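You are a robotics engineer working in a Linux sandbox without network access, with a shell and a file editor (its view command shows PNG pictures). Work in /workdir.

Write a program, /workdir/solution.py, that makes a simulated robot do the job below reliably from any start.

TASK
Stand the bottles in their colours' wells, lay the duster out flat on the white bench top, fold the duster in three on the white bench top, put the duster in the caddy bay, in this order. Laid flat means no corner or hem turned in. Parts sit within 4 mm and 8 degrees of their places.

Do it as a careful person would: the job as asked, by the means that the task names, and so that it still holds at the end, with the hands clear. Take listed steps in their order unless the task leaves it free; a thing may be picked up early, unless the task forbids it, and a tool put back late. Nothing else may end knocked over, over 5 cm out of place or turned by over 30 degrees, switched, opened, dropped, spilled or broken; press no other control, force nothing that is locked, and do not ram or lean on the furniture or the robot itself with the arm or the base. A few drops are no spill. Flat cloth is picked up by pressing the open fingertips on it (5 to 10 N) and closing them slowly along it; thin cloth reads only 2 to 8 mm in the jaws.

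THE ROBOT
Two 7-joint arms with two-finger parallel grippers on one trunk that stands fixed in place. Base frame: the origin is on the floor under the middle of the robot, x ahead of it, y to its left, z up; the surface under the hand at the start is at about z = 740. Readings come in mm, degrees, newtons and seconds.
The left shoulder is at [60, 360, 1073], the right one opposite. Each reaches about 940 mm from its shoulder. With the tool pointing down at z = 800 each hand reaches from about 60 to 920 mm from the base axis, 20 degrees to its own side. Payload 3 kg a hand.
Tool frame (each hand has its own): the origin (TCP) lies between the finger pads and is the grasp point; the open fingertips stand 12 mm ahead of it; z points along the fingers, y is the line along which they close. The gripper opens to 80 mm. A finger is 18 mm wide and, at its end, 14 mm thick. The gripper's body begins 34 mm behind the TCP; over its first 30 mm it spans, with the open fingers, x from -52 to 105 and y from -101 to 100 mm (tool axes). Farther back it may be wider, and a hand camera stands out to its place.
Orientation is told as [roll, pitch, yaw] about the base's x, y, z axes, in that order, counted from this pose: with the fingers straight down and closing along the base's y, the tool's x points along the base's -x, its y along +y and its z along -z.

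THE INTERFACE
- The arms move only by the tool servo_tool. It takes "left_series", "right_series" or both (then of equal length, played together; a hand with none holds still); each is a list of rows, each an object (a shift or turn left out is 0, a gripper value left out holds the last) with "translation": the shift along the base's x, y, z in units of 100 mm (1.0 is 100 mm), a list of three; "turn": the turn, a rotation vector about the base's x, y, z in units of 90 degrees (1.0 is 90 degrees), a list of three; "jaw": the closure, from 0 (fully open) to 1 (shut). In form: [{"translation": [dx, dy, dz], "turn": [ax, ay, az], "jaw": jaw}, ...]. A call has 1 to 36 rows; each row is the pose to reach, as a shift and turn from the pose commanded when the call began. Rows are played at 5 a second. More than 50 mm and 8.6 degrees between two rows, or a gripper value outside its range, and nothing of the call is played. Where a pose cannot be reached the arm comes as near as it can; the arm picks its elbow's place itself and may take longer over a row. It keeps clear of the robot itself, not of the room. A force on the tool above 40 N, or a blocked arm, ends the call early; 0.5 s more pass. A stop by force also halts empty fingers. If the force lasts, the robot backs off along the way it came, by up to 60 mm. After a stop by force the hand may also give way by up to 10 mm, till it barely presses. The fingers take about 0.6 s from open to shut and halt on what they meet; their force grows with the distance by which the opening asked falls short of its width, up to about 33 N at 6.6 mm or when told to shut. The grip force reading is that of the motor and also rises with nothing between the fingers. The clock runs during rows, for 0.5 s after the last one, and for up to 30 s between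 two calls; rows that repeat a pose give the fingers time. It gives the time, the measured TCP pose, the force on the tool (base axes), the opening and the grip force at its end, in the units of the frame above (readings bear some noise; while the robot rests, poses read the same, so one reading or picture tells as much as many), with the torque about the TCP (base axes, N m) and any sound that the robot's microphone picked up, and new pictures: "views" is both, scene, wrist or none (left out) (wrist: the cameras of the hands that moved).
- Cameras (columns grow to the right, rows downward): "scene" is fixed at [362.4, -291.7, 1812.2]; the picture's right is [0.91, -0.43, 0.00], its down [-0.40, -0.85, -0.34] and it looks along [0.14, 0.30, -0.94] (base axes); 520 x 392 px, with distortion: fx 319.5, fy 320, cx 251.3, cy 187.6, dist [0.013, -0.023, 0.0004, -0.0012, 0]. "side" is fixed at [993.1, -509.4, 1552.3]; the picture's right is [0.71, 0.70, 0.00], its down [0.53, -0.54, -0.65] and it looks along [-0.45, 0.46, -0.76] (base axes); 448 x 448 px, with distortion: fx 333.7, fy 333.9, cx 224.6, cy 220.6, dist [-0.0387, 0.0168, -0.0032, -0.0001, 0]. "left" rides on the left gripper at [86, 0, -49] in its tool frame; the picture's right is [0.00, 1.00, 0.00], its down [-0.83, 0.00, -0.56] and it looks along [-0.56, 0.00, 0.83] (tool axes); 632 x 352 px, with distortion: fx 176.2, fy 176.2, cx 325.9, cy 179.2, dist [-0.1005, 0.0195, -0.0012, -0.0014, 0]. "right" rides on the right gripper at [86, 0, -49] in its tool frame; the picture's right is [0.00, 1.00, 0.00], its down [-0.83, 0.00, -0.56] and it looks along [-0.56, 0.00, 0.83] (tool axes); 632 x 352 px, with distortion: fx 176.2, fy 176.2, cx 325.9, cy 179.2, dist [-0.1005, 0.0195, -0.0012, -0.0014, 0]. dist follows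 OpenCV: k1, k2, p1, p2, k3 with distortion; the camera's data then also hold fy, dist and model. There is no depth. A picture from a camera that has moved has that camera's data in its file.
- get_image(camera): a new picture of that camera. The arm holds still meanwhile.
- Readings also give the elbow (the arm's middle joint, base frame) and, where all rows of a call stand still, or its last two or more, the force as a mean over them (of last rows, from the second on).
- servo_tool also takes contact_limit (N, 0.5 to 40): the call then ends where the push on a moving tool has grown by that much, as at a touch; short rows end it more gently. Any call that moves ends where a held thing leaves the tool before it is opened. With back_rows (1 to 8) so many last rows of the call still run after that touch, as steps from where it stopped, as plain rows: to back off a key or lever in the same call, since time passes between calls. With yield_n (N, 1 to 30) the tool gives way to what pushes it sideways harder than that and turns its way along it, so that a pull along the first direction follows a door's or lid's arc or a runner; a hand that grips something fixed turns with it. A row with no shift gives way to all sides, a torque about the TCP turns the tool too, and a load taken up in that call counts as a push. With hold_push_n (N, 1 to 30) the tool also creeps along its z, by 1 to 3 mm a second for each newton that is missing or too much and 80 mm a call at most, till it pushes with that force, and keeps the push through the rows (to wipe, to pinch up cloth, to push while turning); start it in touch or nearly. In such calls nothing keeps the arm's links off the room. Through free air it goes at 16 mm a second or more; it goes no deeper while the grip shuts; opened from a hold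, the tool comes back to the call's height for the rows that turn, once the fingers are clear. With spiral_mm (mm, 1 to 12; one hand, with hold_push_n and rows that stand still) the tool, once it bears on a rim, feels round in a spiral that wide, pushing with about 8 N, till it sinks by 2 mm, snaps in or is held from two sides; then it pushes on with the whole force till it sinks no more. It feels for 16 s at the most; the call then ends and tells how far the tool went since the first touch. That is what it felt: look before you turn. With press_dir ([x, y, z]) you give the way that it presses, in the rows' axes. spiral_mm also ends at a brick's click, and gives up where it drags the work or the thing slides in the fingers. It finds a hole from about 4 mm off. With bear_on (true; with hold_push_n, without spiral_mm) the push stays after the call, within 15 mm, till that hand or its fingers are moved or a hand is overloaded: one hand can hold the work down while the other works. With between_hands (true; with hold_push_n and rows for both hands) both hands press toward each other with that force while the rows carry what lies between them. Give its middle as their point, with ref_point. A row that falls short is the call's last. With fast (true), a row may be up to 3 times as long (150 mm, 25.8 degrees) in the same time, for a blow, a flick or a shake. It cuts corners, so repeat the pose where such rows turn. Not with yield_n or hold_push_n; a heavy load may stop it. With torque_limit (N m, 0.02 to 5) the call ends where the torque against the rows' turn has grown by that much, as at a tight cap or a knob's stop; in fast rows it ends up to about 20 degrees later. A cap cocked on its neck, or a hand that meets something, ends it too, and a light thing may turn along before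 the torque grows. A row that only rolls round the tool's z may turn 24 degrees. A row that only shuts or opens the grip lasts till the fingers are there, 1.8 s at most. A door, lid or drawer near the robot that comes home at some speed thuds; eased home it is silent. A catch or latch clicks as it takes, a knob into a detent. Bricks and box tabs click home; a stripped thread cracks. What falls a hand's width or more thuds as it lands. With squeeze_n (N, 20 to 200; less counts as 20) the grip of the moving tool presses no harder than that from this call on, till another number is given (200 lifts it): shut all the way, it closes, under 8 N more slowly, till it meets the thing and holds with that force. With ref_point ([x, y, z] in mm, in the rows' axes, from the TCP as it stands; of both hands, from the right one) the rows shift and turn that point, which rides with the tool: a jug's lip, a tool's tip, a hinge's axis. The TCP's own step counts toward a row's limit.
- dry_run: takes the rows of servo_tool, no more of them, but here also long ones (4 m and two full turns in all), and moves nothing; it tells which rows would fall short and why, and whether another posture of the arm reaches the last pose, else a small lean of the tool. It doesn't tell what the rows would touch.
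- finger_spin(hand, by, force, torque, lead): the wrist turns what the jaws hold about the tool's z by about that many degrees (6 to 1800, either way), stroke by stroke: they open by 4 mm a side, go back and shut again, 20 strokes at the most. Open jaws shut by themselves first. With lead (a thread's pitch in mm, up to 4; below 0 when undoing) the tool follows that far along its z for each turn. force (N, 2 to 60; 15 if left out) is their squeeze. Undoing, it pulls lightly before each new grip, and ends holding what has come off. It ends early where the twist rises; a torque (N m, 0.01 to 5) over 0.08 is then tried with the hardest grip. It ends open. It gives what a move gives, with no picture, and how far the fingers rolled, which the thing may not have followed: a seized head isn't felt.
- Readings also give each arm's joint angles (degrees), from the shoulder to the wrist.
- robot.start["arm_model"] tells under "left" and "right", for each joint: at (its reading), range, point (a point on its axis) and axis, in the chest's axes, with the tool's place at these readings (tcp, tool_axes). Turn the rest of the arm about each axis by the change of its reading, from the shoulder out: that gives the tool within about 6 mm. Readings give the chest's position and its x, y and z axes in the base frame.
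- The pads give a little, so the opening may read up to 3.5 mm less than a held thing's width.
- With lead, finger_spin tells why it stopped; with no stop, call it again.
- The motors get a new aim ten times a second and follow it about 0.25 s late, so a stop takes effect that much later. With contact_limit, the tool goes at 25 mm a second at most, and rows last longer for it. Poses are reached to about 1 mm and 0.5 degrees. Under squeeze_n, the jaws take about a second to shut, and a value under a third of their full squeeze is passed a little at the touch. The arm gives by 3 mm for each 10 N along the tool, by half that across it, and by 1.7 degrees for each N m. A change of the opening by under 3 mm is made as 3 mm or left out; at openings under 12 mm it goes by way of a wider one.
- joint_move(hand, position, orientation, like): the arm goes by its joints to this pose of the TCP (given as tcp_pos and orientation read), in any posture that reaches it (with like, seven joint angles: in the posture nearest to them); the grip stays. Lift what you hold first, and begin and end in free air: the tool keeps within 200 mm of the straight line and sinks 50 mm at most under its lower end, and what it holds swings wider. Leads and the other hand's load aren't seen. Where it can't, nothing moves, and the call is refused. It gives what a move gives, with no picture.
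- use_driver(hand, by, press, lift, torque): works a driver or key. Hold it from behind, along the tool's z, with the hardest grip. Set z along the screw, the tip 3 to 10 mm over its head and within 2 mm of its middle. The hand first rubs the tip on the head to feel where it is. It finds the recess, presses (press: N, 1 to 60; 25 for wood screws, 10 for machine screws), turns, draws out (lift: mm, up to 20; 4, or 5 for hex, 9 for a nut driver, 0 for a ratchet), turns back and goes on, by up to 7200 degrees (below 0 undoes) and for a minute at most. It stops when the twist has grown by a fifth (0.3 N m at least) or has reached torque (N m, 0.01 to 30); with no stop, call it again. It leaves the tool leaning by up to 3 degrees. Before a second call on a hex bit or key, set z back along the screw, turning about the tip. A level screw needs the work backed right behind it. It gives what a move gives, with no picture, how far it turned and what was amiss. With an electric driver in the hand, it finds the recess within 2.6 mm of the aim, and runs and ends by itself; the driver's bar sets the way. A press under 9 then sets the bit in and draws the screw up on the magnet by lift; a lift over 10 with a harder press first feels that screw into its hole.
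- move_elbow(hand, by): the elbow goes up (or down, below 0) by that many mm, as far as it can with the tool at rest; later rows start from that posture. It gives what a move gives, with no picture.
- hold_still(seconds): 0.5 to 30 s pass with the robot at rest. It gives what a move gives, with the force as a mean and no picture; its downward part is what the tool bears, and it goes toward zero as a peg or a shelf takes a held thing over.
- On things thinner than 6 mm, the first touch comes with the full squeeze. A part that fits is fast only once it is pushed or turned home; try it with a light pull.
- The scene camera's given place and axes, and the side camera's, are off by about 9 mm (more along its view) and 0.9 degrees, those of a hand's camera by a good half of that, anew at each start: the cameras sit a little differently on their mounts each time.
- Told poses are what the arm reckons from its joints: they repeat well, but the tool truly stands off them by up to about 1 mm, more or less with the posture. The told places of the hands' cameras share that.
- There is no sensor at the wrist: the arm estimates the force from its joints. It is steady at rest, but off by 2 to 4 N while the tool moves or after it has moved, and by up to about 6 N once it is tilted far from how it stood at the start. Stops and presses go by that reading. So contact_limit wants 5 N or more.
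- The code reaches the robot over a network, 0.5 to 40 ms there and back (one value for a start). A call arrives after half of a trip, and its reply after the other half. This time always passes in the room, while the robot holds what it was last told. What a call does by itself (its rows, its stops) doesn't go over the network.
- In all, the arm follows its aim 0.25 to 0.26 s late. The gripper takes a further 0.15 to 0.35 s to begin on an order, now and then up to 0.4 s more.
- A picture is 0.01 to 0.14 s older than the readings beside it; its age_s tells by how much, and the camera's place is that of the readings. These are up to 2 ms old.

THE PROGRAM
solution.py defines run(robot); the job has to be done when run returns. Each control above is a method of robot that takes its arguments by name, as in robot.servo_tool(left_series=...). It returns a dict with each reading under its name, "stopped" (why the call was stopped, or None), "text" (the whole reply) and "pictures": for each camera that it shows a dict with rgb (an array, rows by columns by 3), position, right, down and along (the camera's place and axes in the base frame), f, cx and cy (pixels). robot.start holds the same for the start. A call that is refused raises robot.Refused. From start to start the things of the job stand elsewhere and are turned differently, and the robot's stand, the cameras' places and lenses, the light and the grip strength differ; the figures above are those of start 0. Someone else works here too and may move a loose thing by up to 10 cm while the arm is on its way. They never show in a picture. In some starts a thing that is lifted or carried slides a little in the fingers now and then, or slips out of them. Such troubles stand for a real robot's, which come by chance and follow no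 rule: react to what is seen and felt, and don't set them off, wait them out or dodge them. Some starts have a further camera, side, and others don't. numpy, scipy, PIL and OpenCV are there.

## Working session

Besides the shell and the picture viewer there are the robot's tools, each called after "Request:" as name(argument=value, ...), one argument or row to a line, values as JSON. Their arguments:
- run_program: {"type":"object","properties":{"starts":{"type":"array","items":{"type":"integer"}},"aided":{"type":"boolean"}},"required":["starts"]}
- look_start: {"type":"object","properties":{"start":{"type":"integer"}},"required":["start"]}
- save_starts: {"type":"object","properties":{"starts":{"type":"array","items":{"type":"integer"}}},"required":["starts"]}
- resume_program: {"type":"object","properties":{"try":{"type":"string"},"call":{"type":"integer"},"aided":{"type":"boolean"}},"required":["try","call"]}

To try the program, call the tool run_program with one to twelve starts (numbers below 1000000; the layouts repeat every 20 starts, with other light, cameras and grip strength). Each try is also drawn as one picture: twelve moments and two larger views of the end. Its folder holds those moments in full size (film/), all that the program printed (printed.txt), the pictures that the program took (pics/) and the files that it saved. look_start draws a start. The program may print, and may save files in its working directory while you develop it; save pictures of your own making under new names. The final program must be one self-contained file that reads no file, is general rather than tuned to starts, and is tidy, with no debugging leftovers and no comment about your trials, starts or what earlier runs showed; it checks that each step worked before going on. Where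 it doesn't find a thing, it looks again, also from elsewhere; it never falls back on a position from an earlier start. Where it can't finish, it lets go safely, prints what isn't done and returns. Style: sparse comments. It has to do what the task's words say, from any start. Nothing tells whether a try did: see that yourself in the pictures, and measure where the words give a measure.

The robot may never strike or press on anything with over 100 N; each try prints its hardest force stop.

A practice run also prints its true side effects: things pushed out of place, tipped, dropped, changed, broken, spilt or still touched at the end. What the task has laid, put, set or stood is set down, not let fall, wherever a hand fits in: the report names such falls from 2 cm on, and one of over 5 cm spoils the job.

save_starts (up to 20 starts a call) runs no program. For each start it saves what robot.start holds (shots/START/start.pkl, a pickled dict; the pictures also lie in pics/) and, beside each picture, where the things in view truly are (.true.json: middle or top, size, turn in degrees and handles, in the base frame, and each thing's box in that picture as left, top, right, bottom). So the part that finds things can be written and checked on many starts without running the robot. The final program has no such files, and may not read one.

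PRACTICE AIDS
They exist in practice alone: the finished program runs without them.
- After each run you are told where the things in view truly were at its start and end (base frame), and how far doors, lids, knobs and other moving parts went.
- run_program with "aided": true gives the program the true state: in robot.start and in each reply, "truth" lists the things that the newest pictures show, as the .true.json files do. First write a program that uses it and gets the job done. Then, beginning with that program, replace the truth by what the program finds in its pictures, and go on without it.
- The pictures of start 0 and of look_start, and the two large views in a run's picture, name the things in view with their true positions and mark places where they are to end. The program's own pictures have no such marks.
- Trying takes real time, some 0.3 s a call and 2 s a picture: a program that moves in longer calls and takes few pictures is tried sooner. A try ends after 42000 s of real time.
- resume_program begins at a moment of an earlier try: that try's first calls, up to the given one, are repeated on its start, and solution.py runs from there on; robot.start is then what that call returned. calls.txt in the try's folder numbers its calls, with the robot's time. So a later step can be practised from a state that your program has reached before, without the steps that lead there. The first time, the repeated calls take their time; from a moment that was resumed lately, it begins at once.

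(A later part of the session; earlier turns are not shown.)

Request:
run_program(
  starts=[63,67,68,69,70,75,76,78,80,94,97,99],
  aided=true,
)

```text
start 63: the program ran to its end; ended at 522 s after 211 calls; force stops 0; side effects: none; picture: runs/045_start63/film.png
truly, at the start (base frame, mm): glass cleaner bottle middle [555.0, 366.0, 818.0], turned 119.0 degrees; bath cleaner bottle middle [463.0, 292.0, 818.0], turned 82.0 degrees; wood polish bottle middle [276.0, 349.0, 818.0], turned 154.0 degrees; air freshener bottle middle [640.0, 155.0, 818.0], turned -7.0 degrees; duster middle [385.0, 106.0, 755.0], its own corners [[400.0, 152.0, 742.0], [493.0, 65.0, 742.0], [396.0, -5.0, 759.0], [280.0, 101.0, 750.0]], 41% lying open; white bench top top [595.0, -100.0, 740.0], turned -90.0 degrees; caddy bay top [425.0, -363.0, 744.0], turned -90.0 degrees; caddy leaflet middle [768.0, -122.0, 873.0], turned -101.0 degrees; caddy middle [425.0, -400.0, 767.0], turned -90.0 degrees
truly, at the end (base frame, mm): glass cleaner bottle middle [541.0, -475.0, 822.0], turned 120.0 degrees; bath cleaner bottle middle [463.0, -473.0, 822.0], turned 82.0 degrees; wood polish bottle middle [386.0, -473.0, 822.0], turned 154.0 degrees; air freshener bottle middle [309.0, -474.0, 822.0], turned -8.0 degrees; duster middle [422.0, -365.0, 752.0], its own corners [[567.0, -352.0, 760.0], [550.0, -392.0, 763.0], [292.0, -382.0, 752.0], [307.0, -315.0, 768.0]], 36% lying open; white bench top top [595.0, -100.0, 740.0], turned -90.0 degrees; caddy bay top [425.0, -363.0, 744.0], turned -90.0 degrees; caddy middle [425.0, -400.0, 767.0], turned -90.0 degrees
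seated 100 [452.   4.]; L102 199x185 o=0.42/0.41 c3 k214 b0 z47; FLIP DRAG L116 264x209 o=0.65/0.64 c4 k215 b0 z46; FLIP <-86> L131 273x225 o=0.88/0.89 c4 k261 b0 z29; SAME <0> L144 273x244 o=0.98/0.98 c4 k0 b1 z15; SMOOTH L161 274x248 o=1.00/1.0 c4 k0 b0 z10; FOLD <2> L174 277x173 o=0.67/0.68 c4 k254 b0 z18; flap 68 FOLD <3> L185 287x88 o=0.36/0.36 c4 k402 b1 z25; flap 68 STOW L189 287x88 o=0.36/0.36 c4 k397 b1 z25; BAY [-4.  7.] [-9.  4.] 280x97 a3 0.36; BAY [2. 0.] [-2. -3.] 280x97 a180 0.36; real 763

start 67: the program ran to its end; ended at 518 s after 226 calls; force stops 0; side effects: none; picture: runs/045_start67/film.png
truly, at the start (base frame, mm): glass cleaner bottle middle [438.0, 410.0, 818.0], turned -13.0 degrees; bath cleaner bottle middle [643.0, 189.0, 818.0], turned -6.0 degrees; wood polish bottle middle [559.0, 279.0, 818.0], turned 169.0 degrees; air freshener bottle middle [523.0, 370.0, 818.0], turned 148.0 degrees; duster middle [409.0, 160.0, 755.0], its own corners [[436.0, 164.0, 742.0], [506.0, 81.0, 742.0], [346.0, 51.0, 742.0], [302.0, 247.0, 742.0]], 49% lying open; white bench top top [645.0, 0.0, 740.0], turned -90.0 degrees; caddy bay top [475.0, -263.0, 744.0], turned -90.0 degrees; caddy middle [475.0, -300.0, 767.0], turned -90.0 degrees; caddy leaflet middle [847.0, 65.0, 873.0], turned -102.0 degrees
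truly, at the end (base frame, mm): glass cleaner bottle middle [591.0, -373.0, 822.0], turned -11.0 degrees; bath cleaner bottle middle [515.0, -373.0, 822.0], turned -6.0 degrees; wood polish bottle middle [437.0, -373.0, 822.0], turned 170.0 degrees; air freshener bottle middle [359.0, -375.0, 822.0], turned 149.0 degrees; duster middle [476.0, -261.0, 753.0], its own corners [[612.0, -234.0, 761.0], [607.0, -281.0, 756.0], [354.0, -270.0, 768.0], [366.0, -215.0, 777.0]], 34% lying open; white bench top top [645.0, 0.0, 740.0], turned -90.0 degrees; caddy bay top [475.0, -263.0, 744.0], turned -90.0 degrees; caddy middle [475.0, -300.0, 767.0], turned -90.0 degrees
seated 110 [480. 100.]; L112 218x206 o=0.49/0.49 c4 k117 b2 z46; FLIP DRAG L129 268x241 o=0.75/0.74 c3 k106 b0 z35; FLIP <-93> L144 275x226 o=0.90/0.9 c4 k258 b0 z21; SAME <1> L157 275x245 o=0.99/0.99 c4 k0 b0 z15; SMOOTH L174 273x249 o=1.01/1.0 c4 k0 b0 z10; FOLD <2> L188 277x162 o=0.66/0.66 c4 k255 b0 z25; flap 74 FOLD <2> L199 286x88 o=0.36/0.35 c4 k513 b0 z26; flap 63 STOW L203 286x87 o=0.36/0.35 c4 k471 b0 z26; BAY [0. 2.] [-3.  2.] 270x96 a6 0.33; BAY [4. 2.] [1. 1.] 270x98 a3 0.34; real 769

start 68: the program ran to its end; ended at 735 s after 305 calls; force stops 0; side effects: none; picture: runs/045_start68/film.png
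truly, at the start (base frame, mm): glass cleaner bottle middle [546.0, 293.0, 818.0], turned -12.0 degrees; bath cleaner bottle middle [801.0, 349.0, 818.0], turned -156.0 degrees; wood polish bottle middle [567.0, 383.0, 818.0], turned 20.0 degrees; air freshener bottle middle [678.0, 252.0, 818.0], turned 51.0 degrees; duster middle [573.0, 108.0, 755.0], its own corners [[589.0, 142.0, 742.0], [671.0, 48.0, 742.0], [567.0, -18.0, 742.0], [459.0, 121.0, 748.0]], 44% lying open; white bench top top [795.0, -100.0, 740.0], turned -90.0 degrees; caddy bay top [625.0, -363.0, 744.0], turned -90.0 degrees; caddy middle [625.0, -400.0, 767.0], turned -90.0 degrees; address label middle [585.0, 875.0, 815.0], turned -90.0 degrees; label feeder middle [611.0, 875.0, 777.0], turned -90.0 degrees
truly, at the end (base frame, mm): glass cleaner bottle middle [741.0, -474.0, 822.0], turned -8.0 degrees; bath cleaner bottle middle [664.0, -473.0, 822.0], turned -155.0 degrees; wood polish bottle middle [587.0, -474.0, 822.0], turned 22.0 degrees; air freshener bottle middle [509.0, -474.0, 822.0], turned 49.0 degrees; duster middle [625.0, -361.0, 753.0], its own corners [[750.0, -321.0, 768.0], [515.0, -327.0, 774.0], [508.0, -385.0, 755.0], [739.0, -395.0, 765.0]], 34% lying open; white bench top top [795.0, -100.0, 740.0], turned -90.0 degrees; caddy bay top [625.0, -363.0, 744.0], turned -90.0 degrees; caddy middle [625.0, -400.0, 767.0], turned -90.0 degrees
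#15 t=39.5 l24 [651.5 326.1 886.9][ 0.  0. -0.] F[-1.  0. -0.] w=0.0 q3=35 SLIP
!! Retry  in shift:918 call 15
seated 131 [596.   4.]; L133 201x194 o=0.45/0.44 c3 k269 b0 z48; FLIP DRAG L147 253x213 o=0.65/0.63 c4 k245 b0 z46; FLIP <92> !! Retry  in press:1218 call 151
L158 253x214 o=0.65/0.63 c4 k243 b0 z46; FLIP FLIP <-5> L173 251x236 o=0.83/0.81 c4 k295 b0 z22; SAME SAME SAME <9> L190 265x252 o=0.97/0.96 c4 k104 b0 z23; SMOOTH L207 275x246 o=0.94/0.93 c4 k57 b0 z15; FLIP <-8> L220 267x250 o=0.97/0.94 c4 k0 b0 z24; SMOOTH L236 273x249 o=0.96/0.95 c4 k0 b0 z24; SMOOTH L252 271x252 o=1.01/1.0 c4 k0 b0 z23; FOLD <-1> L266 259x181 o=0.68/0.65 c4 k247 b0 z23; flap 72 FOLD <-1> L277 267x94 o=0.36/0.35 c4 k446 b1 z29; flap 73 STOW L281 267x94 o=0.36/0.35 c4 k447 b1 z29; BAY [-6.  3.] [-9.  3.] 251x94 a0 0.34; BAY [2. 1.] [-1.  1.] 253x94 a0 0.34; real 1051

start 69: the program ran to its end; ended at 509 s after 202 calls; force stops 0; side effects: none; picture: runs/045_start69/film.png
truly, at the start (base frame, mm): glass cleaner bottle middle [586.0, -53.0, 818.0], turned -8.0 degrees; bath cleaner bottle middle [655.0, 85.0, 818.0], turned -100.0 degrees; wood polish bottle middle [423.0, 304.0, 818.0], turned 22.0 degrees; air freshener bottle middle [597.0, 226.0, 818.0], turned -107.0 degrees; duster middle [386.0, 21.0, 756.0], its own corners [[416.0, 23.0, 745.0], [482.0, -56.0, 742.0], [348.0, -88.0, 742.0], [286.0, 74.0, 748.0]], 45% lying open; white bench top top [645.0, -150.0, 740.0], turned -90.0 degrees; caddy bay top [475.0, -413.0, 744.0], turned -90.0 degrees; caddy middle [475.0, -450.0, 767.0], turned -90.0 degrees; caddy leaflet middle [846.0, -229.0, 873.0], turned -90.0 degrees
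truly, at the end (base frame, mm): glass cleaner bottle middle [591.0, -523.0, 822.0], turned -8.0 degrees; bath cleaner bottle middle [514.0, -523.0, 822.0], turned -100.0 degrees; wood polish bottle middle [437.0, -523.0, 822.0], turned 22.0 degrees; air freshener bottle middle [359.0, -523.0, 822.0], turned -107.0 degrees; duster middle [476.0, -412.0, 751.0], its own corners [[613.0, -382.0, 767.0], [608.0, -438.0, 754.0], [346.0, -439.0, 761.0], [363.0, -372.0, 764.0]], 35% lying open; white bench top top [645.0, -150.0, 740.0], turned -90.0 degrees; caddy bay top [475.0, -413.0, 744.0], turned -90.0 degrees; caddy middle [475.0, -450.0, 767.0], turned -90.0 degrees
seated 74 [480.   0.]; L76 218x189 o=0.47/0.45 c3 k254 b0 z50; FLIP DRAG L89 267x238 o=0.72/0.71 c3 k140 b0 z35; FLIP <-81> L103 275x224 o=0.90/0.87 c4 k266 b0 z29; SAME <-0> L116 275x245 o=0.99/0.99 c4 k0 b0 z14; SMOOTH L133 278x248 o=0.98/0.98 c4 k0 b0 z10; SMOOTH L149 273x250 o=1.01/1.0 c4 k0 b0 z11; FOLD <4> L163 278x173 o=0.70/0.7 c4 k266 b0 z17; flap 65 FOLD <2> L176 286x91 o=0.38/0.36 c4 k436 b1 z26; flap 70 STOW L180 286x91 o=0.37/0.36 c4 k437 b1 z26; BAY [-5.  9.] [-6.  9.] 271x91 a3 0.34; BAY [2. 1.] [0. 2.] 273x91 a180 0.35; real 795

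start 70: the program ran to its end; ended at 501 s after 205 calls; force stops 0; side effects: none; picture: runs/045_start70/film.png
truly, at the start (base frame, mm): glass cleaner bottle middle [549.0, 233.0, 818.0], turned -3.0 degrees; bath cleaner bottle middle [698.0, -36.0, 818.0], turned 138.0 degrees; wood polish bottle middle [590.0, 145.0, 818.0], turned -68.0 degrees; air freshener bottle middle [676.0, 135.0, 818.0], turned -109.0 degrees; duster middle [468.0, 105.0, 755.0], its own corners [[498.0, 114.0, 742.0], [571.0, 31.0, 742.0], [429.0, -8.0, 742.0], [361.0, 152.0, 747.0]], 46% lying open; white bench top top [695.0, -150.0, 740.0], turned -90.0 degrees; caddy bay top [525.0, -413.0, 744.0], turned -90.0 degrees; caddy middle [525.0, -450.0, 767.0], turned -90.0 degrees
truly, at the end (base frame, mm): glass cleaner bottle middle [640.0, -523.0, 822.0], turned -3.0 degrees; bath cleaner bottle middle [563.0, -524.0, 822.0], turned 137.0 degrees; wood polish bottle middle [487.0, -522.0, 822.0], turned -68.0 degrees; air freshener bottle middle [408.0, -524.0, 822.0], turned -109.0 degrees; duster middle [523.0, -411.0, 753.0], its own corners [[395.0, -433.0, 756.0], [403.0, -370.0, 774.0], [653.0, -378.0, 761.0], [650.0, -429.0, 752.0]], 34% lying open; white bench top top [695.0, -150.0, 740.0], turned -90.0 degrees; caddy bay top [525.0, -413.0, 744.0], turned -90.0 degrees; caddy middle [525.0, -450.0, 767.0], turned -90.0 degrees
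seated 87 [496.   0.]; L89 219x198 o=0.49/0.46 c3 k242 b1 z47; FLIP DRAG L105 268x243 o=0.77/0.76 c3 k127 b0 z36; FLIP <78> L119 276x230 o=0.91/0.89 c4 k130 b0 z26; SAME <0> L134 272x246 o=0.99/0.98 c4 k0 b0 z17; SMOOTH L153 272x250 o=1.01/1.0 c4 k0 b0 z10; FOLD <1> L167 280x164 o=0.67/0.66 c4 k261 b0 z26; flap 70 FOLD <3> L178 286x91 o=0.38/0.36 c4 k510 b0 z29; flap 62 STOW L182 286x90 o=0.37/0.36 c4 k485 b1 z29; BAY [-0.  1.] [-4.  2.] 268x94 a2 0.34; BAY [0. 1.] [-2.  2.] 267x96 a2 0.34; real 746

start 75: the program ran to its end; ended at 1536 s after 614 calls; force stops 0; side effects: none; picture: runs/045_start75/film.png
truly, at the start (base frame, mm): glass cleaner bottle middle [630.0, 417.0, 818.0], turned -8.0 degrees; bath cleaner bottle middle [709.0, 202.0, 818.0], turned 172.0 degrees; wood polish bottle middle [492.0, 295.0, 818.0], turned -65.0 degrees; air freshener bottle middle [401.0, 354.0, 818.0], turned -165.0 degrees; duster middle [420.0, 162.0, 755.0], its own corners [[451.0, 169.0, 742.0], [526.0, 97.0, 742.0], [404.0, 49.0, 743.0], [309.0, 189.0, 748.0]], 46% lying open; white bench top top [645.0, -50.0, 740.0], turned -90.0 degrees; caddy bay top [475.0, -313.0, 744.0], turned -90.0 degrees; caddy leaflet middle [837.0, -136.0, 873.0], turned -100.0 degrees; caddy middle [475.0, -350.0, 767.0], turned -90.0 degrees
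truly, at the end (base frame, mm): glass cleaner bottle middle [591.0, -424.0, 822.0], turned -9.0 degrees; bath cleaner bottle middle [512.0, -422.0, 822.0], turned 171.0 degrees; wood polish bottle middle [437.0, -423.0, 822.0], turned -65.0 degrees; air freshener bottle middle [358.0, -423.0, 822.0], turned -166.0 degrees; duster middle [476.0, -314.0, 753.0], its own corners [[363.0, -330.0, 757.0], [600.0, -343.0, 762.0], [594.0, -269.0, 758.0], [358.0, -267.0, 765.0]], 35% lying open; white bench top top [645.0, -50.0, 740.0], turned -90.0 degrees; caddy bay top [475.0, -313.0, 744.0], turned -90.0 degrees; caddy middle [475.0, -350.0, 767.0], turned -90.0 degrees
275 b0 z51; FLIP <-67> L129 274x226 o=0.89/0.9 c4 k259 b0 z20; SAME <-1> !! Retry  in carry:1231 call 135
L140 275x221 o=0.87/0.89 c4 k259 b0 z19; SAME <-86> L155 264x231 o=0.82/0.8 c4 k254 b1 z28; SAME <-89> L170 272x248 o=0.98/0.96 c4 k0 b0 z24; SMOOTH L187 278x249 o=0.98/0.98 c4 k0 b0 z11; SMOOTH L203 276x249 o=0.98/0.97 c4 k0 b0 z10; FOLD <-4> L216 274x164 o=0.66/0.66 c4 k257 b0 z19; flap 69 FOLD <-4> #223 t=532.2 l17 [494.7 167.8 815. ][-95.  -0.  26.] F[-2.  0. -0.] w=3.6 q3=22 r17 [478.1 -40.4 814.6][ 86.   0. -26.] F[ 0.  2. -1.] w=0.0 q3=22 SLIP
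!! Retry  in carry:1231 call 223
L229 276x102 o=0.40/0.4 c4 k507 b0 z33; flap 46 !! Retry  in advance:1139 call 229
L230 277x101 o=0.40/0.4 c4 k519 b0 z33; SAME <-1> L244 282x92 o=0.37/0.37 c4 k516 b0 z32; FLIP <3> L258 277x159 o=0.45/0.45 c4 k198 b0 z44; SAME SAME <-4> L273 288x122 o=0.38/0.38 c4 k319 b2 z37; FLIP FLIP DRAG L285 283x122 o=0.37/0.38 c4 k319 b1 z37; FLIP FLIP FLIP <33> L300 281x163 o=0.61/0.59 c4 k391 b0 z33; FLIP FLIP FLIP <2> L314 280x205 o=0.75/0.74 c4 k250 b0 z27; SAME <8> L327 277x233 o=0.90/0.88 c4 k173 b0 z26; FLIP FLIP <-88> L344 254x240 o=0.88/0.87 c4 k243 b0 z25; SAME <2> L357 269x248 o=0.98/0.98 c4 k0 b0 z16; SMOOTH L374 269x254 o=0.98/0.97 c4 k0 b0 z12; SMOOTH L390 270x249 o=1.01/1.0 c4 k0 b0 z11; FOLD <2> L403 262x176 o=0.65/0.65 c4 k77 b2 z28; flap 130 FOLD <3> L414 270x71 o=0.26/0.26 c4 k362 b1 z40; !! Retry  in advance:1139 call 414
L415 269x70 o=0.26/0.26 c4 k332 b1 z40; SAME <2> L428 256x189 o=0.43/0.43 c4 k248 b0 z35; SAME <-63> L441 239x234 o=0.78/0.77 c4 k298 b2 z30; SAME SAME <-1> L456 248x230 o=0.80/0.8 c4 k364 b0 z24; FLIP <91> #464 t=1146.6 l2 [361.7 145.2 765.1][-5. -0.  0.] F[ 1.  1. -0.] w=0.0 q3=144 r2 [565.  146.  761.8][176.   0.   0.] F[ 2.  1. -1.] w=3.6 q3=39 SLIP
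!! Retry  in carry:1231 call 464
L470 249x227 o=0.83/0.83 c4 k232 b1 z16; FLIP <90> L484 255x221 o=0.82/0.79 c4 k476 b0 z33; SAME <91> L500 250x242 o=0.87/0.86 c4 k236 b0 z19; SAME <1> !! Retry  in carry:1231 call 506
L511 247x242 o=0.86/0.86 c4 k235 b0 z15; SAME SAME <-3> L526 244x244 o=0.86/0.86 c4 k230 b1 z23; SAME <-88> L541 266x249 o=0.98/0.97 c4 k0 b1 z14; SMOOTH L557 273x251 o=1.00/1.0 c4 k0 b0 z12; FOLD <5> L570 256x176 o=0.66/0.66 c4 k239 b0 z22; flap 75 FOLD <5> L581 265x84 o=0.32/0.32 c4 k366 b0 z36; flap 69 STOW L585 265x85 o=0.32/0.32 c4 k357 b0 z36; BAY [-2. -1.] [-1. -2.] 250x98 a180 0.35; BAY [-0.  0.] [ 0. -2.] 250x99 a180 0.35; BAY [ 1. -0.] [ 1. -2.] 249x98 a180 0.35; real 2570

start 76: the program ran to its end; ended at 562 s after 241 calls; force stops 0; side effects: none; picture: runs/045_start76/film.png
truly, at the start (base frame, mm): glass cleaner bottle middle [380.0, 334.0, 818.0], turned -148.0 degrees; bath cleaner bottle middle [619.0, 225.0, 818.0], turned 110.0 degrees; wood polish bottle middle [469.0, 312.0, 818.0], turned -44.0 degrees; air freshener bottle middle [874.0, 231.0, 818.0], turned 177.0 degrees; duster middle [454.0, 60.0, 755.0], its own corners [[477.0, 62.0, 742.0], [545.0, -25.0, 742.0], [403.0, -46.0, 755.0], [353.0, 121.0, 748.0]], 45% lying open; white bench top top [695.0, -100.0, 740.0], turned -90.0 degrees; caddy bay top [525.0, -363.0, 744.0], turned -90.0 degrees; caddy leaflet middle [899.0, -192.0, 873.0], turned -75.0 degrees; caddy middle [525.0, -400.0, 767.0], turned -90.0 degrees
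truly, at the end (base frame, mm): glass cleaner bottle middle [641.0, -474.0, 822.0], turned -153.0 degrees; bath cleaner bottle middle [564.0, -473.0, 822.0], turned 117.0 degrees; wood polish bottle middle [486.0, -473.0, 822.0], turned -45.0 degrees; air freshener bottle middle [409.0, -473.0, 822.0], turned 135.0 degrees; duster middle [523.0, -363.0, 752.0], its own corners [[393.0, -373.0, 754.0], [410.0, -317.0, 775.0], [670.0, -349.0, 752.0], [636.0, -385.0, 765.0]], 35% lying open; white bench top top [695.0, -100.0, 740.0], turned -90.0 degrees; caddy bay top [525.0, -363.0, 744.0], turned -90.0 degrees; caddy middle [525.0, -400.0, 767.0], turned -90.0 degrees
#76 t=154.9 r9 [ 564.4 -387.3  943.2][ 0. -0.  0.] F[-1. -1. -1.] w=0.0 q3=97 SLIP
!! Retry  in shift:918 call 76
#105 t=211.1 l12 [627.1  47.4 883.7][ -0. -12.   0.] F[-0. -1. -1.] w=15.5 q3=-4 SLIP
!! Retry  in shift:918 call 105
seated 131 [496.   0.]; L133 206x202 o=0.47/0.45 c3 k216 b0 z48; FLIP DRAG L148 266x216 o=0.65/0.63 c3 k223 b1 z39; FLIP <79> L161 278x222 o=0.89/0.87 c4 k263 b0 z28; SAME <1> L174 274x247 o=0.99/0.98 c4 k0 b0 z16; SMOOTH L191 273x248 o=0.99/0.98 c4 k0 b0 z9; FOLD <2> L204 286x176 o=0.69/0.68 c4 k270 b0 z22; flap 67 FOLD <7> L216 296x88 o=0.36/0.35 c4 k505 b1 z33; flap 69 STOW L220 296x88 o=0.36/0.35 c4 k500 b1 z33; BAY [-2. -0.] [-6. -0.] 279x93 a1 0.36; BAY [2. 1.] [-2. -0.] 280x92 a0 0.35; real 854

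start 78: the program ran to its end; ended at 516 s after 215 calls; force stops 0; side effects: none; picture: runs/045_start78/film.png
truly, at the start (base frame, mm): glass cleaner bottle middle [457.0, 200.0, 818.0], turned -142.0 degrees; bath cleaner bottle middle [670.0, 401.0, 818.0], turned -149.0 degrees; wood polish bottle middle [527.0, 292.0, 818.0], turned 136.0 degrees; air freshener bottle middle [653.0, 237.0, 818.0], turned 63.0 degrees; duster middle [353.0, 86.0, 753.0], its own corners [[397.0, 83.0, 743.0], [440.0, -5.0, 742.0], [279.0, -34.0, 742.0], [263.0, 164.0, 742.0]], 52% lying open; white bench top top [595.0, -100.0, 740.0], turned -90.0 degrees; caddy bay top [425.0, -363.0, 744.0], turned -90.0 degrees; caddy leaflet middle [747.0, -106.0, 873.0], turned -104.0 degrees; caddy middle [425.0, -400.0, 767.0], turned -90.0 degrees
truly, at the end (base frame, mm): glass cleaner bottle middle [541.0, -473.0, 822.0], turned -139.0 degrees; bath cleaner bottle middle [464.0, -474.0, 822.0], turned -150.0 degrees; wood polish bottle middle [387.0, -474.0, 822.0], turned 135.0 degrees; air freshener bottle middle [310.0, -474.0, 822.0], turned 63.0 degrees; duster middle [427.0, -358.0, 754.0], its own corners [[304.0, -387.0, 752.0], [300.0, -320.0, 768.0], [548.0, -321.0, 747.0], [553.0, -352.0, 755.0]], 34% lying open; white bench top top [595.0, -100.0, 740.0], turned -90.0 degrees; caddy bay top [425.0, -363.0, 744.0], turned -90.0 degrees; caddy middle [425.0, -400.0, 767.0], turned -90.0 degrees
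seated 99 [424.   8.]; L101 222x211 o=0.53/0.52 c4 k211 b0 z47; FLIP DRAG L116 269x237 o=0.78/0.76 c4 k129 b0 z38; FLIP <83> L130 275x222 o=0.88/0.86 c4 k260 b0 z27; SAME <3> L144 272x245 o=0.99/0.98 c4 k0 b1 z17; SMOOTH L162 277x249 o=0.99/0.99 c4 k0 b0 z14; FOLD <4> L176 279x174 o=0.71/0.7 c4 k260 b0 z25; flap 60 FOLD <5> L188 290x87 o=0.36/0.34 c4 k269 b1 z34; flap 79 STOW L192 290x87 o=0.37/0.34 c4 k268 b1 z34; BAY [-11.   7.] [-12.  11.] 270x88 a180 0.34; BAY [2. 2.] [2. 5.] 267x90 a2 0.34; real 787

start 80: the program ran to its end; ended at 598 s after 249 calls; force stops 0; side effects: none; picture: runs/045_start80/film.png
truly, at the start (base frame, mm): glass cleaner bottle middle [425.0, 234.0, 818.0], turned 104.0 degrees; bath cleaner bottle middle [735.0, 175.0, 818.0], turned -13.0 degrees; wood polish bottle middle [765.0, 369.0, 818.0], turned 138.0 degrees; air freshener bottle middle [607.0, 210.0, 818.0], turned 55.0 degrees; duster middle [498.0, 61.0, 756.0], its own corners [[530.0, 73.0, 742.0], [598.0, -12.0, 742.0], [473.0, -46.0, 751.0], [394.0, 107.0, 746.0]], 44% lying open; white bench top top [745.0, -100.0, 740.0], turned -90.0 degrees; caddy bay top [575.0, -363.0, 744.0], turned -90.0 degrees; caddy middle [575.0, -400.0, 767.0], turned -90.0 degrees
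truly, at the end (base frame, mm): glass cleaner bottle middle [691.0, -474.0, 822.0], turned 101.0 degrees; bath cleaner bottle middle [614.0, -474.0, 822.0], turned -9.0 degrees; wood polish bottle middle [537.0, -474.0, 822.0], turned 135.0 degrees; air freshener bottle middle [460.0, -474.0, 822.0], turned 57.0 degrees; duster middle [575.0, -366.0, 755.0], its own corners [[683.0, -393.0, 764.0], [486.0, -352.0, 762.0], [456.0, -315.0, 754.0], [695.0, -320.0, 750.0]], 36% lying open; white bench top top [745.0, -100.0, 740.0], turned -90.0 degrees; caddy bay top [575.0, -363.0, 744.0], turned -90.0 degrees; caddy middle [575.0, -400.0, 767.0], turned -90.0 degrees
#28 t=70.6 l7 [479.  207.9 886.4][ 0. -0.  0.] F[ 0.  0. -2.] w=2.2 q3=12 SLIP
!! Retry  in shift:918 call 28
seated 119 [544.   0.]; L122 215x187 o=0.46/0.44 c3 k252 b0 z50; FLIP DRAG L137 256x222 o=0.66/0.65 c3 k192 b0 z41; FLIP FLIP <4> L152 254x228 o=0.83/0.82 c4 k236 b1 z23; SAME <6> L166 264x249 o=0.98/0.96 c4 k0 b0 z16; SMOOTH L184 277x249 o=0.95/0.94 c4 k0 b0 z11; SMOOTH L200 272x250 o=0.99/0.99 c4 k0 b0 z10; FOLD <-4> L213 261x169 o=0.63/0.62 c4 k245 b0 z47; flap 65 FOLD <-2> L224 267x92 o=0.34/0.33 c4 k249 b0 z37; flap 81 STOW L228 268x91 o=0.34/0.33 c4 k250 b0 z37; BAY [  7. -10.] [  3. -12.] 247x99 a171 0.34; BAY [2. 2.] [-0. -3.] 245x103 a179 0.36; real 907

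start 94: the program ran to its end; ended at 639 s after 265 calls; force stops 0; side effects: none; picture: runs/045_start94/film.png
truly, at the start (base frame, mm): glass cleaner bottle middle [567.0, 467.0, 818.0], turned 15.0 degrees; bath cleaner bottle middle [678.0, 294.0, 818.0], turned 91.0 degrees; wood polish bottle middle [825.0, 348.0, 818.0], turned 26.0 degrees; air freshener bottle middle [443.0, 402.0, 818.0], turned 13.0 degrees; duster middle [450.0, 167.0, 757.0], its own corners [[473.0, 179.0, 743.0], [548.0, 95.0, 742.0], [421.0, 68.0, 745.0], [361.0, 220.0, 748.0]], 41% lying open; white bench top top [695.0, 0.0, 740.0], turned -90.0 degrees; caddy bay top [525.0, -263.0, 744.0], turned -90.0 degrees; caddy middle [525.0, -300.0, 767.0], turned -90.0 degrees
truly, at the end (base frame, mm): glass cleaner bottle middle [640.0, -373.0, 822.0], turned 15.0 degrees; bath cleaner bottle middle [563.0, -373.0, 822.0], turned 91.0 degrees; wood polish bottle middle [486.0, -372.0, 822.0], turned 26.0 degrees; air freshener bottle middle [408.0, -373.0, 822.0], turned 14.0 degrees; duster middle [525.0, -263.0, 752.0], its own corners [[649.0, -213.0, 753.0], [433.0, -207.0, 768.0], [415.0, -291.0, 753.0], [636.0, -280.0, 761.0]], 37% lying open; white bench top top [695.0, 0.0, 740.0], turned -90.0 degrees; caddy bay top [525.0, -263.0, 744.0], turned -90.0 degrees; caddy middle [525.0, -300.0, 767.0], turned -90.0 degrees
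seated 109 [496. 104.]; L111 210x176 o=0.43/0.41 c3 k237 b0 z54; FLIP DRAG L124 246x217 o=0.57/0.57 c3 k221 b0 z51; FLIP FLIP <2> L139 253x226 o=0.80/0.79 c4 k313 b0 z27; SAME SAME SAME <10> L157 263x252 o=0.92/0.92 c4 k177 b0 z24; FLIP <-9> L170 251x239 o=0.87/0.86 c4 k231 b0 z20; SAME <2> L183 267x249 o=0.99/1.0 c4 k0 b0 z14; SMOOTH L199 273x248 o=0.96/0.97 c4 k0 b0 z10; SMOOTH L215 274x250 o=0.99/1.0 c4 k0 b0 z9; FOLD <2> L228 260x183 o=0.67/0.65 c4 k247 b0 z22; flap 75 FOLD <3> L239 267x90 o=0.33/0.33 c4 k241 b0 z32; flap 79 STOW L243 268x90 o=0.33/0.33 c4 k235 b0 z32; BAY [-17.   1.] [-19.  -2.] 252x109 a175 0.37; BAY [2. 1.] [-0. -1.] 252x109 a0 0.37; real 993

start 97: the program ran to its end; ended at 725 s after 290 calls; force stops 4, the hardest at 60 N; side effects: none; picture: runs/045_start97/film.png
truly, at the start (base frame, mm): glass cleaner bottle middle [484.0, 456.0, 818.0], turned -68.0 degrees; bath cleaner bottle middle [737.0, 263.0, 818.0], turned 115.0 degrees; wood polish bottle middle [624.0, 287.0, 818.0], turned 175.0 degrees; air freshener bottle middle [715.0, 359.0, 818.0], turned -178.0 degrees; duster middle [522.0, 130.0, 756.0], its own corners [[556.0, 141.0, 742.0], [620.0, 51.0, 742.0], [473.0, 20.0, 763.0], [423.0, 191.0, 742.0]], 45% lying open; white bench top top [695.0, -50.0, 740.0], turned -90.0 degrees; caddy bay top [525.0, -313.0, 744.0], turned -90.0 degrees; address label middle [485.0, 925.0, 815.0], turned -90.0 degrees; caddy middle [525.0, -350.0, 767.0], turned -90.0 degrees; caddy leaflet middle [849.0, -167.0, 873.0], turned -97.0 degrees; label feeder middle [511.0, 925.0, 777.0], turned -90.0 degrees
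truly, at the end (base frame, mm): glass cleaner bottle middle [641.0, -423.0, 822.0], turned -63.0 degrees; bath cleaner bottle middle [564.0, -424.0, 822.0], turned 117.0 degrees; wood polish bottle middle [487.0, -424.0, 822.0], turned 171.0 degrees; air freshener bottle middle [405.0, -327.0, 787.0], turned -177.0 degrees; duster middle [522.0, 130.0, 756.0], its own corners [[556.0, 141.0, 742.0], [620.0, 51.0, 742.0], [473.0, 20.0, 763.0], [423.0, 191.0, 742.0]], 45% lying open; white bench top top [695.0, -50.0, 740.0], turned -90.0 degrees; caddy bay top [525.0, -313.0, 744.0], turned -90.0 degrees; caddy middle [525.0, -350.0, 767.0], turned -90.0 degrees; caddy leaflet middle [849.0, -167.0, 873.0], turned -97.0 degrees
#100 t=210.5 r9 [ 409.3 -318.7  943.2][ 0. -0.  0.] F[-0.  0.  2.] w=0.0 q3=28 SLIP
!! Retry  in shift:918 call 100
!! Retry  in lay_at:1093 call 114
!! Retry  in lay_at:1093 call 128
!! Retry  in lay_at:1093 call 142
!! Retry  in lay_at:1093 call 156
!! Retry  in lay_at:1093 call 170
!! Retry  in lay_at:1093 call 184
!! Retry  in lay_at:1093 call 198
!! Retry  in lay_at:1093 call 212
!! Retry  in lay_at:1093 call 226
!! Retry  in lay_at:1093 call 241
!! Retry  in lay_at:1093 call 255
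!! Retry  in lay_at:1093 call 269
!! Retry  in lay_at:1093 call 283
failed not in its well: green
real 750

start 99: the program ran to its end; ended at 862 s after 703 calls; force stops 0; side effects: none; picture: runs/045_start99/film.png
truly, at the start (base frame, mm): glass cleaner bottle middle [584.0, 275.0, 818.0], turned -162.0 degrees; bath cleaner bottle middle [512.0, 158.0, 818.0], turned -90.0 degrees; wood polish bottle middle [609.0, 151.0, 818.0], turned -92.0 degrees; air freshener bottle middle [386.0, 244.0, 818.0], turned -123.0 degrees; duster middle [388.0, 73.0, 756.0], its own corners [[420.0, 82.0, 742.0], [492.0, 2.0, 742.0], [363.0, -29.0, 750.0], [285.0, 121.0, 745.0]], 45% lying open; white bench top top [645.0, -100.0, 740.0], turned -90.0 degrees; caddy bay top [475.0, -363.0, 744.0], turned -90.0 degrees; caddy leaflet middle [794.0, -153.0, 873.0], turned -78.0 degrees; caddy middle [475.0, -400.0, 767.0], turned -90.0 degrees
truly, at the end (base frame, mm): glass cleaner bottle middle [501.0, 183.0, 818.0], turned -162.0 degrees; bath cleaner bottle middle [513.0, -474.0, 822.0], turned -90.0 degrees; wood polish bottle middle [362.0, -681.0, 818.0], turned -69.0 degrees; air freshener bottle middle [358.0, -475.0, 822.0], turned -123.0 degrees; duster middle [388.0, 73.0, 756.0], its own corners [[420.0, 82.0, 742.0], [492.0, 2.0, 742.0], [363.0, -29.0, 750.0], [285.0, 121.0, 745.0]], 45% lying open; white bench top top [645.0, -100.0, 740.0], turned -90.0 degrees; caddy bay top [475.0, -364.0, 744.0], turned -90.0 degrees; caddy middle [475.0, -402.0, 767.0], turned -90.0 degrees
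#39 t=93.7 r16 [ 450.6 -200.9  887.4][ 0. -0.  0.] F[-1. -1.  1.] w=0.0 q3=11 SLIP
!! Retry  in shift:918 call 39
#65 t=160.1 r14 [ 469.6 -118.2  878.5][-31. -24.   0.] F[-1. -1.  1.] w=0.0 q3=-73 SLIP
!! Retry  in shift:918 call 65
!! Retry  in relay:860 call 119
failed not in its well: red, yellow, green, blue
real 1109
```

```bash
cd /workdir && ls && wc -l src/*.py && cat build.sh && cat lg.sh && cat src/a_motion.py
```

```text
build.sh
crop.py
dev
geo0.py
lg.sh
mont.py
pics
runs
shots
show.py
solution.py
src
src_033
src_035
start0
v
  171 src/a_motion.py
  391 src/b_vision.py
  156 src/base0.py
  120 src/c_cloth.py
  117 src/d_bench.py
   92 src/debug.py
  301 src/e_bottles.py
   13 src/exp.py
  375 src/f_duster.py
   12 src/run_all.py
   10 src/run_bottles.py
   55 src/run_x.py
   16 src/z_run.py
 1829 total
#!/bin/bash
cd /workdir; cat src/[a-z]_*.py > solution.py
for f in "$@"; do cat src/$f.py >> solution.py; done
python -m pyflakes solution.py 2>/dev/null | head; python -c "import ast;ast.parse(open('solution.py').read())"; wc -l solution.py
#!/bin/bash
# lg.sh run from to
awk "/^ *#$2 /,/^ *#$3 /" runs/$1/log.txt | grep -e '#' -e 'TRUE duster' -e '!!' $4 | grep -v -e dry -e None | sed 's/^ *//; s/  */ /g; s/g=[0-9.]*//g; s/\[ /[/g; s/\. / /g; s/\.\]/]/g; s/\.0,/,/g; s/\.0\]/]/g; s/-0\b/0/g' | cut -c1-200
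"""Stands the bottles in their wells, lays the duster flat, folds it in three and puts it in the caddy bay.

A pose is (x, y, z, yaw, pitch, roll) of a tool point in the base frame, in mm and degrees.
"""
import contextlib
import itertools
from collections import namedtuple

import cv2
import numpy as np
from scipy import ndimage
from scipy.optimize import least_squares
from scipy.sparse.csgraph import dijkstra
from scipy.spatial.transform import Rotation

HANDS = ('left', 'right')
OTHER = {'left': 'right', 'right': 'left'}
SHOULDER = {'left': np.array([60.0, 360.0]), 'right': np.array([60.0, -360.0])}
MIDDLE_YAW = {'left': -50.0, 'right': 75.0}
PARK = {'left': [430, 460, 1080, 0, 0, 0], 'right': [430, -440, 1080, 0, 0, 0]}
POSTURE = [0, -30, 0, 145, 0, 65, 0]
PADS = np.array([[1.0, -44.8, 1.1], [1.0, 44.8, 1.1]])
HAND_OUTLINE = np.array([(x, side * y) for x, y in ((-52, 25), (-32, 100), (32, 100), (105, 30)) for side in (-1, 1)])
UP = np.array([0.0, 0.0, 1.0, 0.0, 0.0, 0.0])
BENCH = 740.0
HOVER_Z, TRAVEL_Z = BENCH + 188, BENCH + 340

HUES = {'red': 4, 'yellow': 45, 'green': 132, 'blue': 221}
SATURATIONS = {'red': 0.68, 'yellow': 0.78, 'green': 0.46, 'blue': 0.6}
# Bottle sections: bottom height and radius, top height and radius, whether coloured.
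BOTTLE = ((0.5, 22.4, 48, 22.6, 1), (48, 23.0, 98, 23.0, 0), (98, 22.6, 104, 22.6, 1), (104, 22.6, 118, 11.5, 1),
          (118, 11.0, 127, 11.0, 1), (126.8, 13.7, 143, 13.7, 0), (143, 6.0, 156, 6.0, 0))
BOTTLE_RADIUS, CAP_HEIGHT = 23.0, 131.0
STANDING, LYING = (20, 20, 0, 0, 0), (30, 30, 20, 40, 30)
CADDY_HALF, CADDY_TOP, CADDY_FLOOR = np.array([160.0, 112.5]), 794.0, 744.0
WELL_RADIUS, WELL_PITCH, WELL_ROW = 31.5, 77.3, -73.5
BAY_ROW, BAY_HALF = 37.0, np.array([155.0, 70.0])
DUSTER_LENGTH, DUSTER_WIDTH, PINCH = 270.0, 243.0, 30.0

# A pinch beside a corner: how far along the side, how much cloth lies under the outer finger, and the opening.
Bite = namedtuple('Bite', 'run inset opening')


class Failed(Exception):
    """A step that cannot be finished."""


class Retry(Exception):
    """A move did not go as planned: let go, look again and start the step anew."""


def unit(v):
    return np.asarray(v, float) / max(np.linalg.norm(v), 1e-9)


def heading(v):
    return np.degrees(np.arctan2(v[1], v[0]))


def toward(degrees):
    return np.array([np.cos(np.radians(degrees)), np.sin(np.radians(degrees))])


def across(v):
    return np.array([-v[1], v[0]])


def at_height(xy, z):
    xy = np.asarray(xy, float)
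    return np.concatenate([xy[..., :2], np.full(xy.shape[:-1] + (1,), z)], -1)


def pose(xy, z, yaw=0.0, pitch=0.0, roll=0.0):
    return np.array([xy[0], xy[1], z, yaw, pitch, roll], float)


def tool_axes(p):
    return Rotation.from_euler('ZYX', p[3:], degrees=True).as_matrix() @ np.diag([-1.0, 1.0, -1.0])


def wrist_yaw(hand, yaw):
    return (yaw - MIDDLE_YAW[hand] + 180) % 360 - 180 + MIDDLE_YAW[hand]


def nearest_hands(xy):
    return sorted(HANDS, key=lambda hand: np.linalg.norm(xy[:2] - SHOULDER[hand]))


class Arms:
    """Moves the hands through poses and keeps the latest readings."""

    def __init__(self, robot):
        self.robot, self.now = robot, robot.start

    def pose(self, hand):
        roll, pitch, yaw = self.now[hand + '_orientation']
        return np.array([*self.now[hand + '_tcp_pos'], wrist_yaw(hand, yaw), pitch, roll], float)

    def raised(self, hand, z):
        p = self.pose(hand)
        return pose(p, z, *p[3:])

    def width(self, hand):
        return self.now[hand + '_gripper_width']

    def force(self, hand):
        return np.array(self.now[hand + '_contact_force'], float)

    def series(self, hand, poses, opening=None):
        start = self.pose(hand)
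        jaw = {} if opening is None else {'jaw': 1 - opening / 80}
        turns = [Rotation.from_matrix(tool_axes(p) @ tool_axes(start).T).as_rotvec(degrees=True) for p in poses]
        return [{'translation': ((p[:3] - start[:3]) / 100).tolist(), 'turn': (turn / 90).tolist(), **jaw}
                for p, turn in zip(poses, turns)]

    def subdivide(self, ways, step, turn):
        """Rows (row, hand, pose) that take the hands through their waypoints together."""
        marks = np.array([[self.pose(hand), *np.atleast_2d(way)] for hand, way in ways.items()]).swapaxes(0, 1)
        rows = []
        for a, b, limit in zip(marks, marks[1:], np.broadcast_to(step, len(marks) - 1)):
            shift, swing = np.linalg.norm((b - a).reshape(-1, 2, 3), axis=2).max(0)
            rows += list(np.linspace(a, b, 1 + int(np.ceil(max(shift / limit, swing / turn, 0.1))))[1:])
        return np.array(rows)

    def reaches(self, ways):
        rows = self.subdivide(ways, 250, 45)
        series = {hand + '_series': self.series(hand, rows[:, k]) for k, hand in enumerate(ways)}
        try:
            return not any('short' in key for key in self.robot.dry_run(**series))
        except self.robot.Refused:
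            return False

    def move(self, ways, step=45.0, turn=7.5, opening=None, rest=0, views='none', **options):
        """Plays the waypoints of one or both hands; tells whether they got to the end."""
        rows = self.subdivide(ways, step, turn)
        rows = np.concatenate([rows] + [rows[-1:]] * rest)
        while len(rows):
            small_turn = np.abs(rows[:36, :, 3:] - rows[0, :, 3:]).sum(2).max(1) < 160
            part, rows = np.split(rows, [int(np.cumprod(small_turn).sum())])
            series = {hand + '_series': self.series(hand, part[:, k], opening) for k, hand in enumerate(ways)}
            self.now = self.robot.servo_tool(**series, views='none' if len(rows) else views, **options)
            missed = max(np.linalg.norm(self.pose(hand)[:3] - part[-1, k, :3]) for k, hand in enumerate(ways))
            if self.now['stopped'] or missed > (4.5 if any('out of reach' in key for key in self.now) else 15):
                return False
        return True

    def stay(self, hands, rows=1, opening=None, **options):
        row = {} if opening is None else {'jaw': 1 - opening / 80}
        self.now = self.robot.servo_tool(**{hand + '_series': [row] * rows for hand in hands}, **options)

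    def twist(self, hand):
        return abs(self.now[hand + '_joint angles'][2])

    def park(self, *hands):
        """Takes the hands out of the way, and the arms back to an upright posture."""
        def away(hand):
            return np.abs(self.pose(hand) - PARK[hand]).max() > 10

        def eased(hand):
            here = self.pose(hand)
            outward = here[:2] - SHOULDER[hand]
            shift = np.clip(500 - np.linalg.norm(outward), -100, 100) * unit(outward)
            return [pose(here[:2] + shift, z, here[3]) for z in (max(here[2], HOVER_Z), 1030)]

        ways = {hand: [self.raised(hand, max(self.pose(hand)[2], 1030)), PARK[hand]] for hand in hands if away(hand)}
        if ways and not self.move(ways):
            self.move({hand: eased(hand) for hand in ways})
        for hand in hands:
            if self.pose(hand)[2] > 950 and (away(hand) or self.twist(hand) > 35):
                with contextlib.suppress(self.robot.Refused):
                    self.now = self.robot.joint_move(hand=hand, position=PARK[hand][:3], orientation=[0, 0, 0], like=POSTURE)
```

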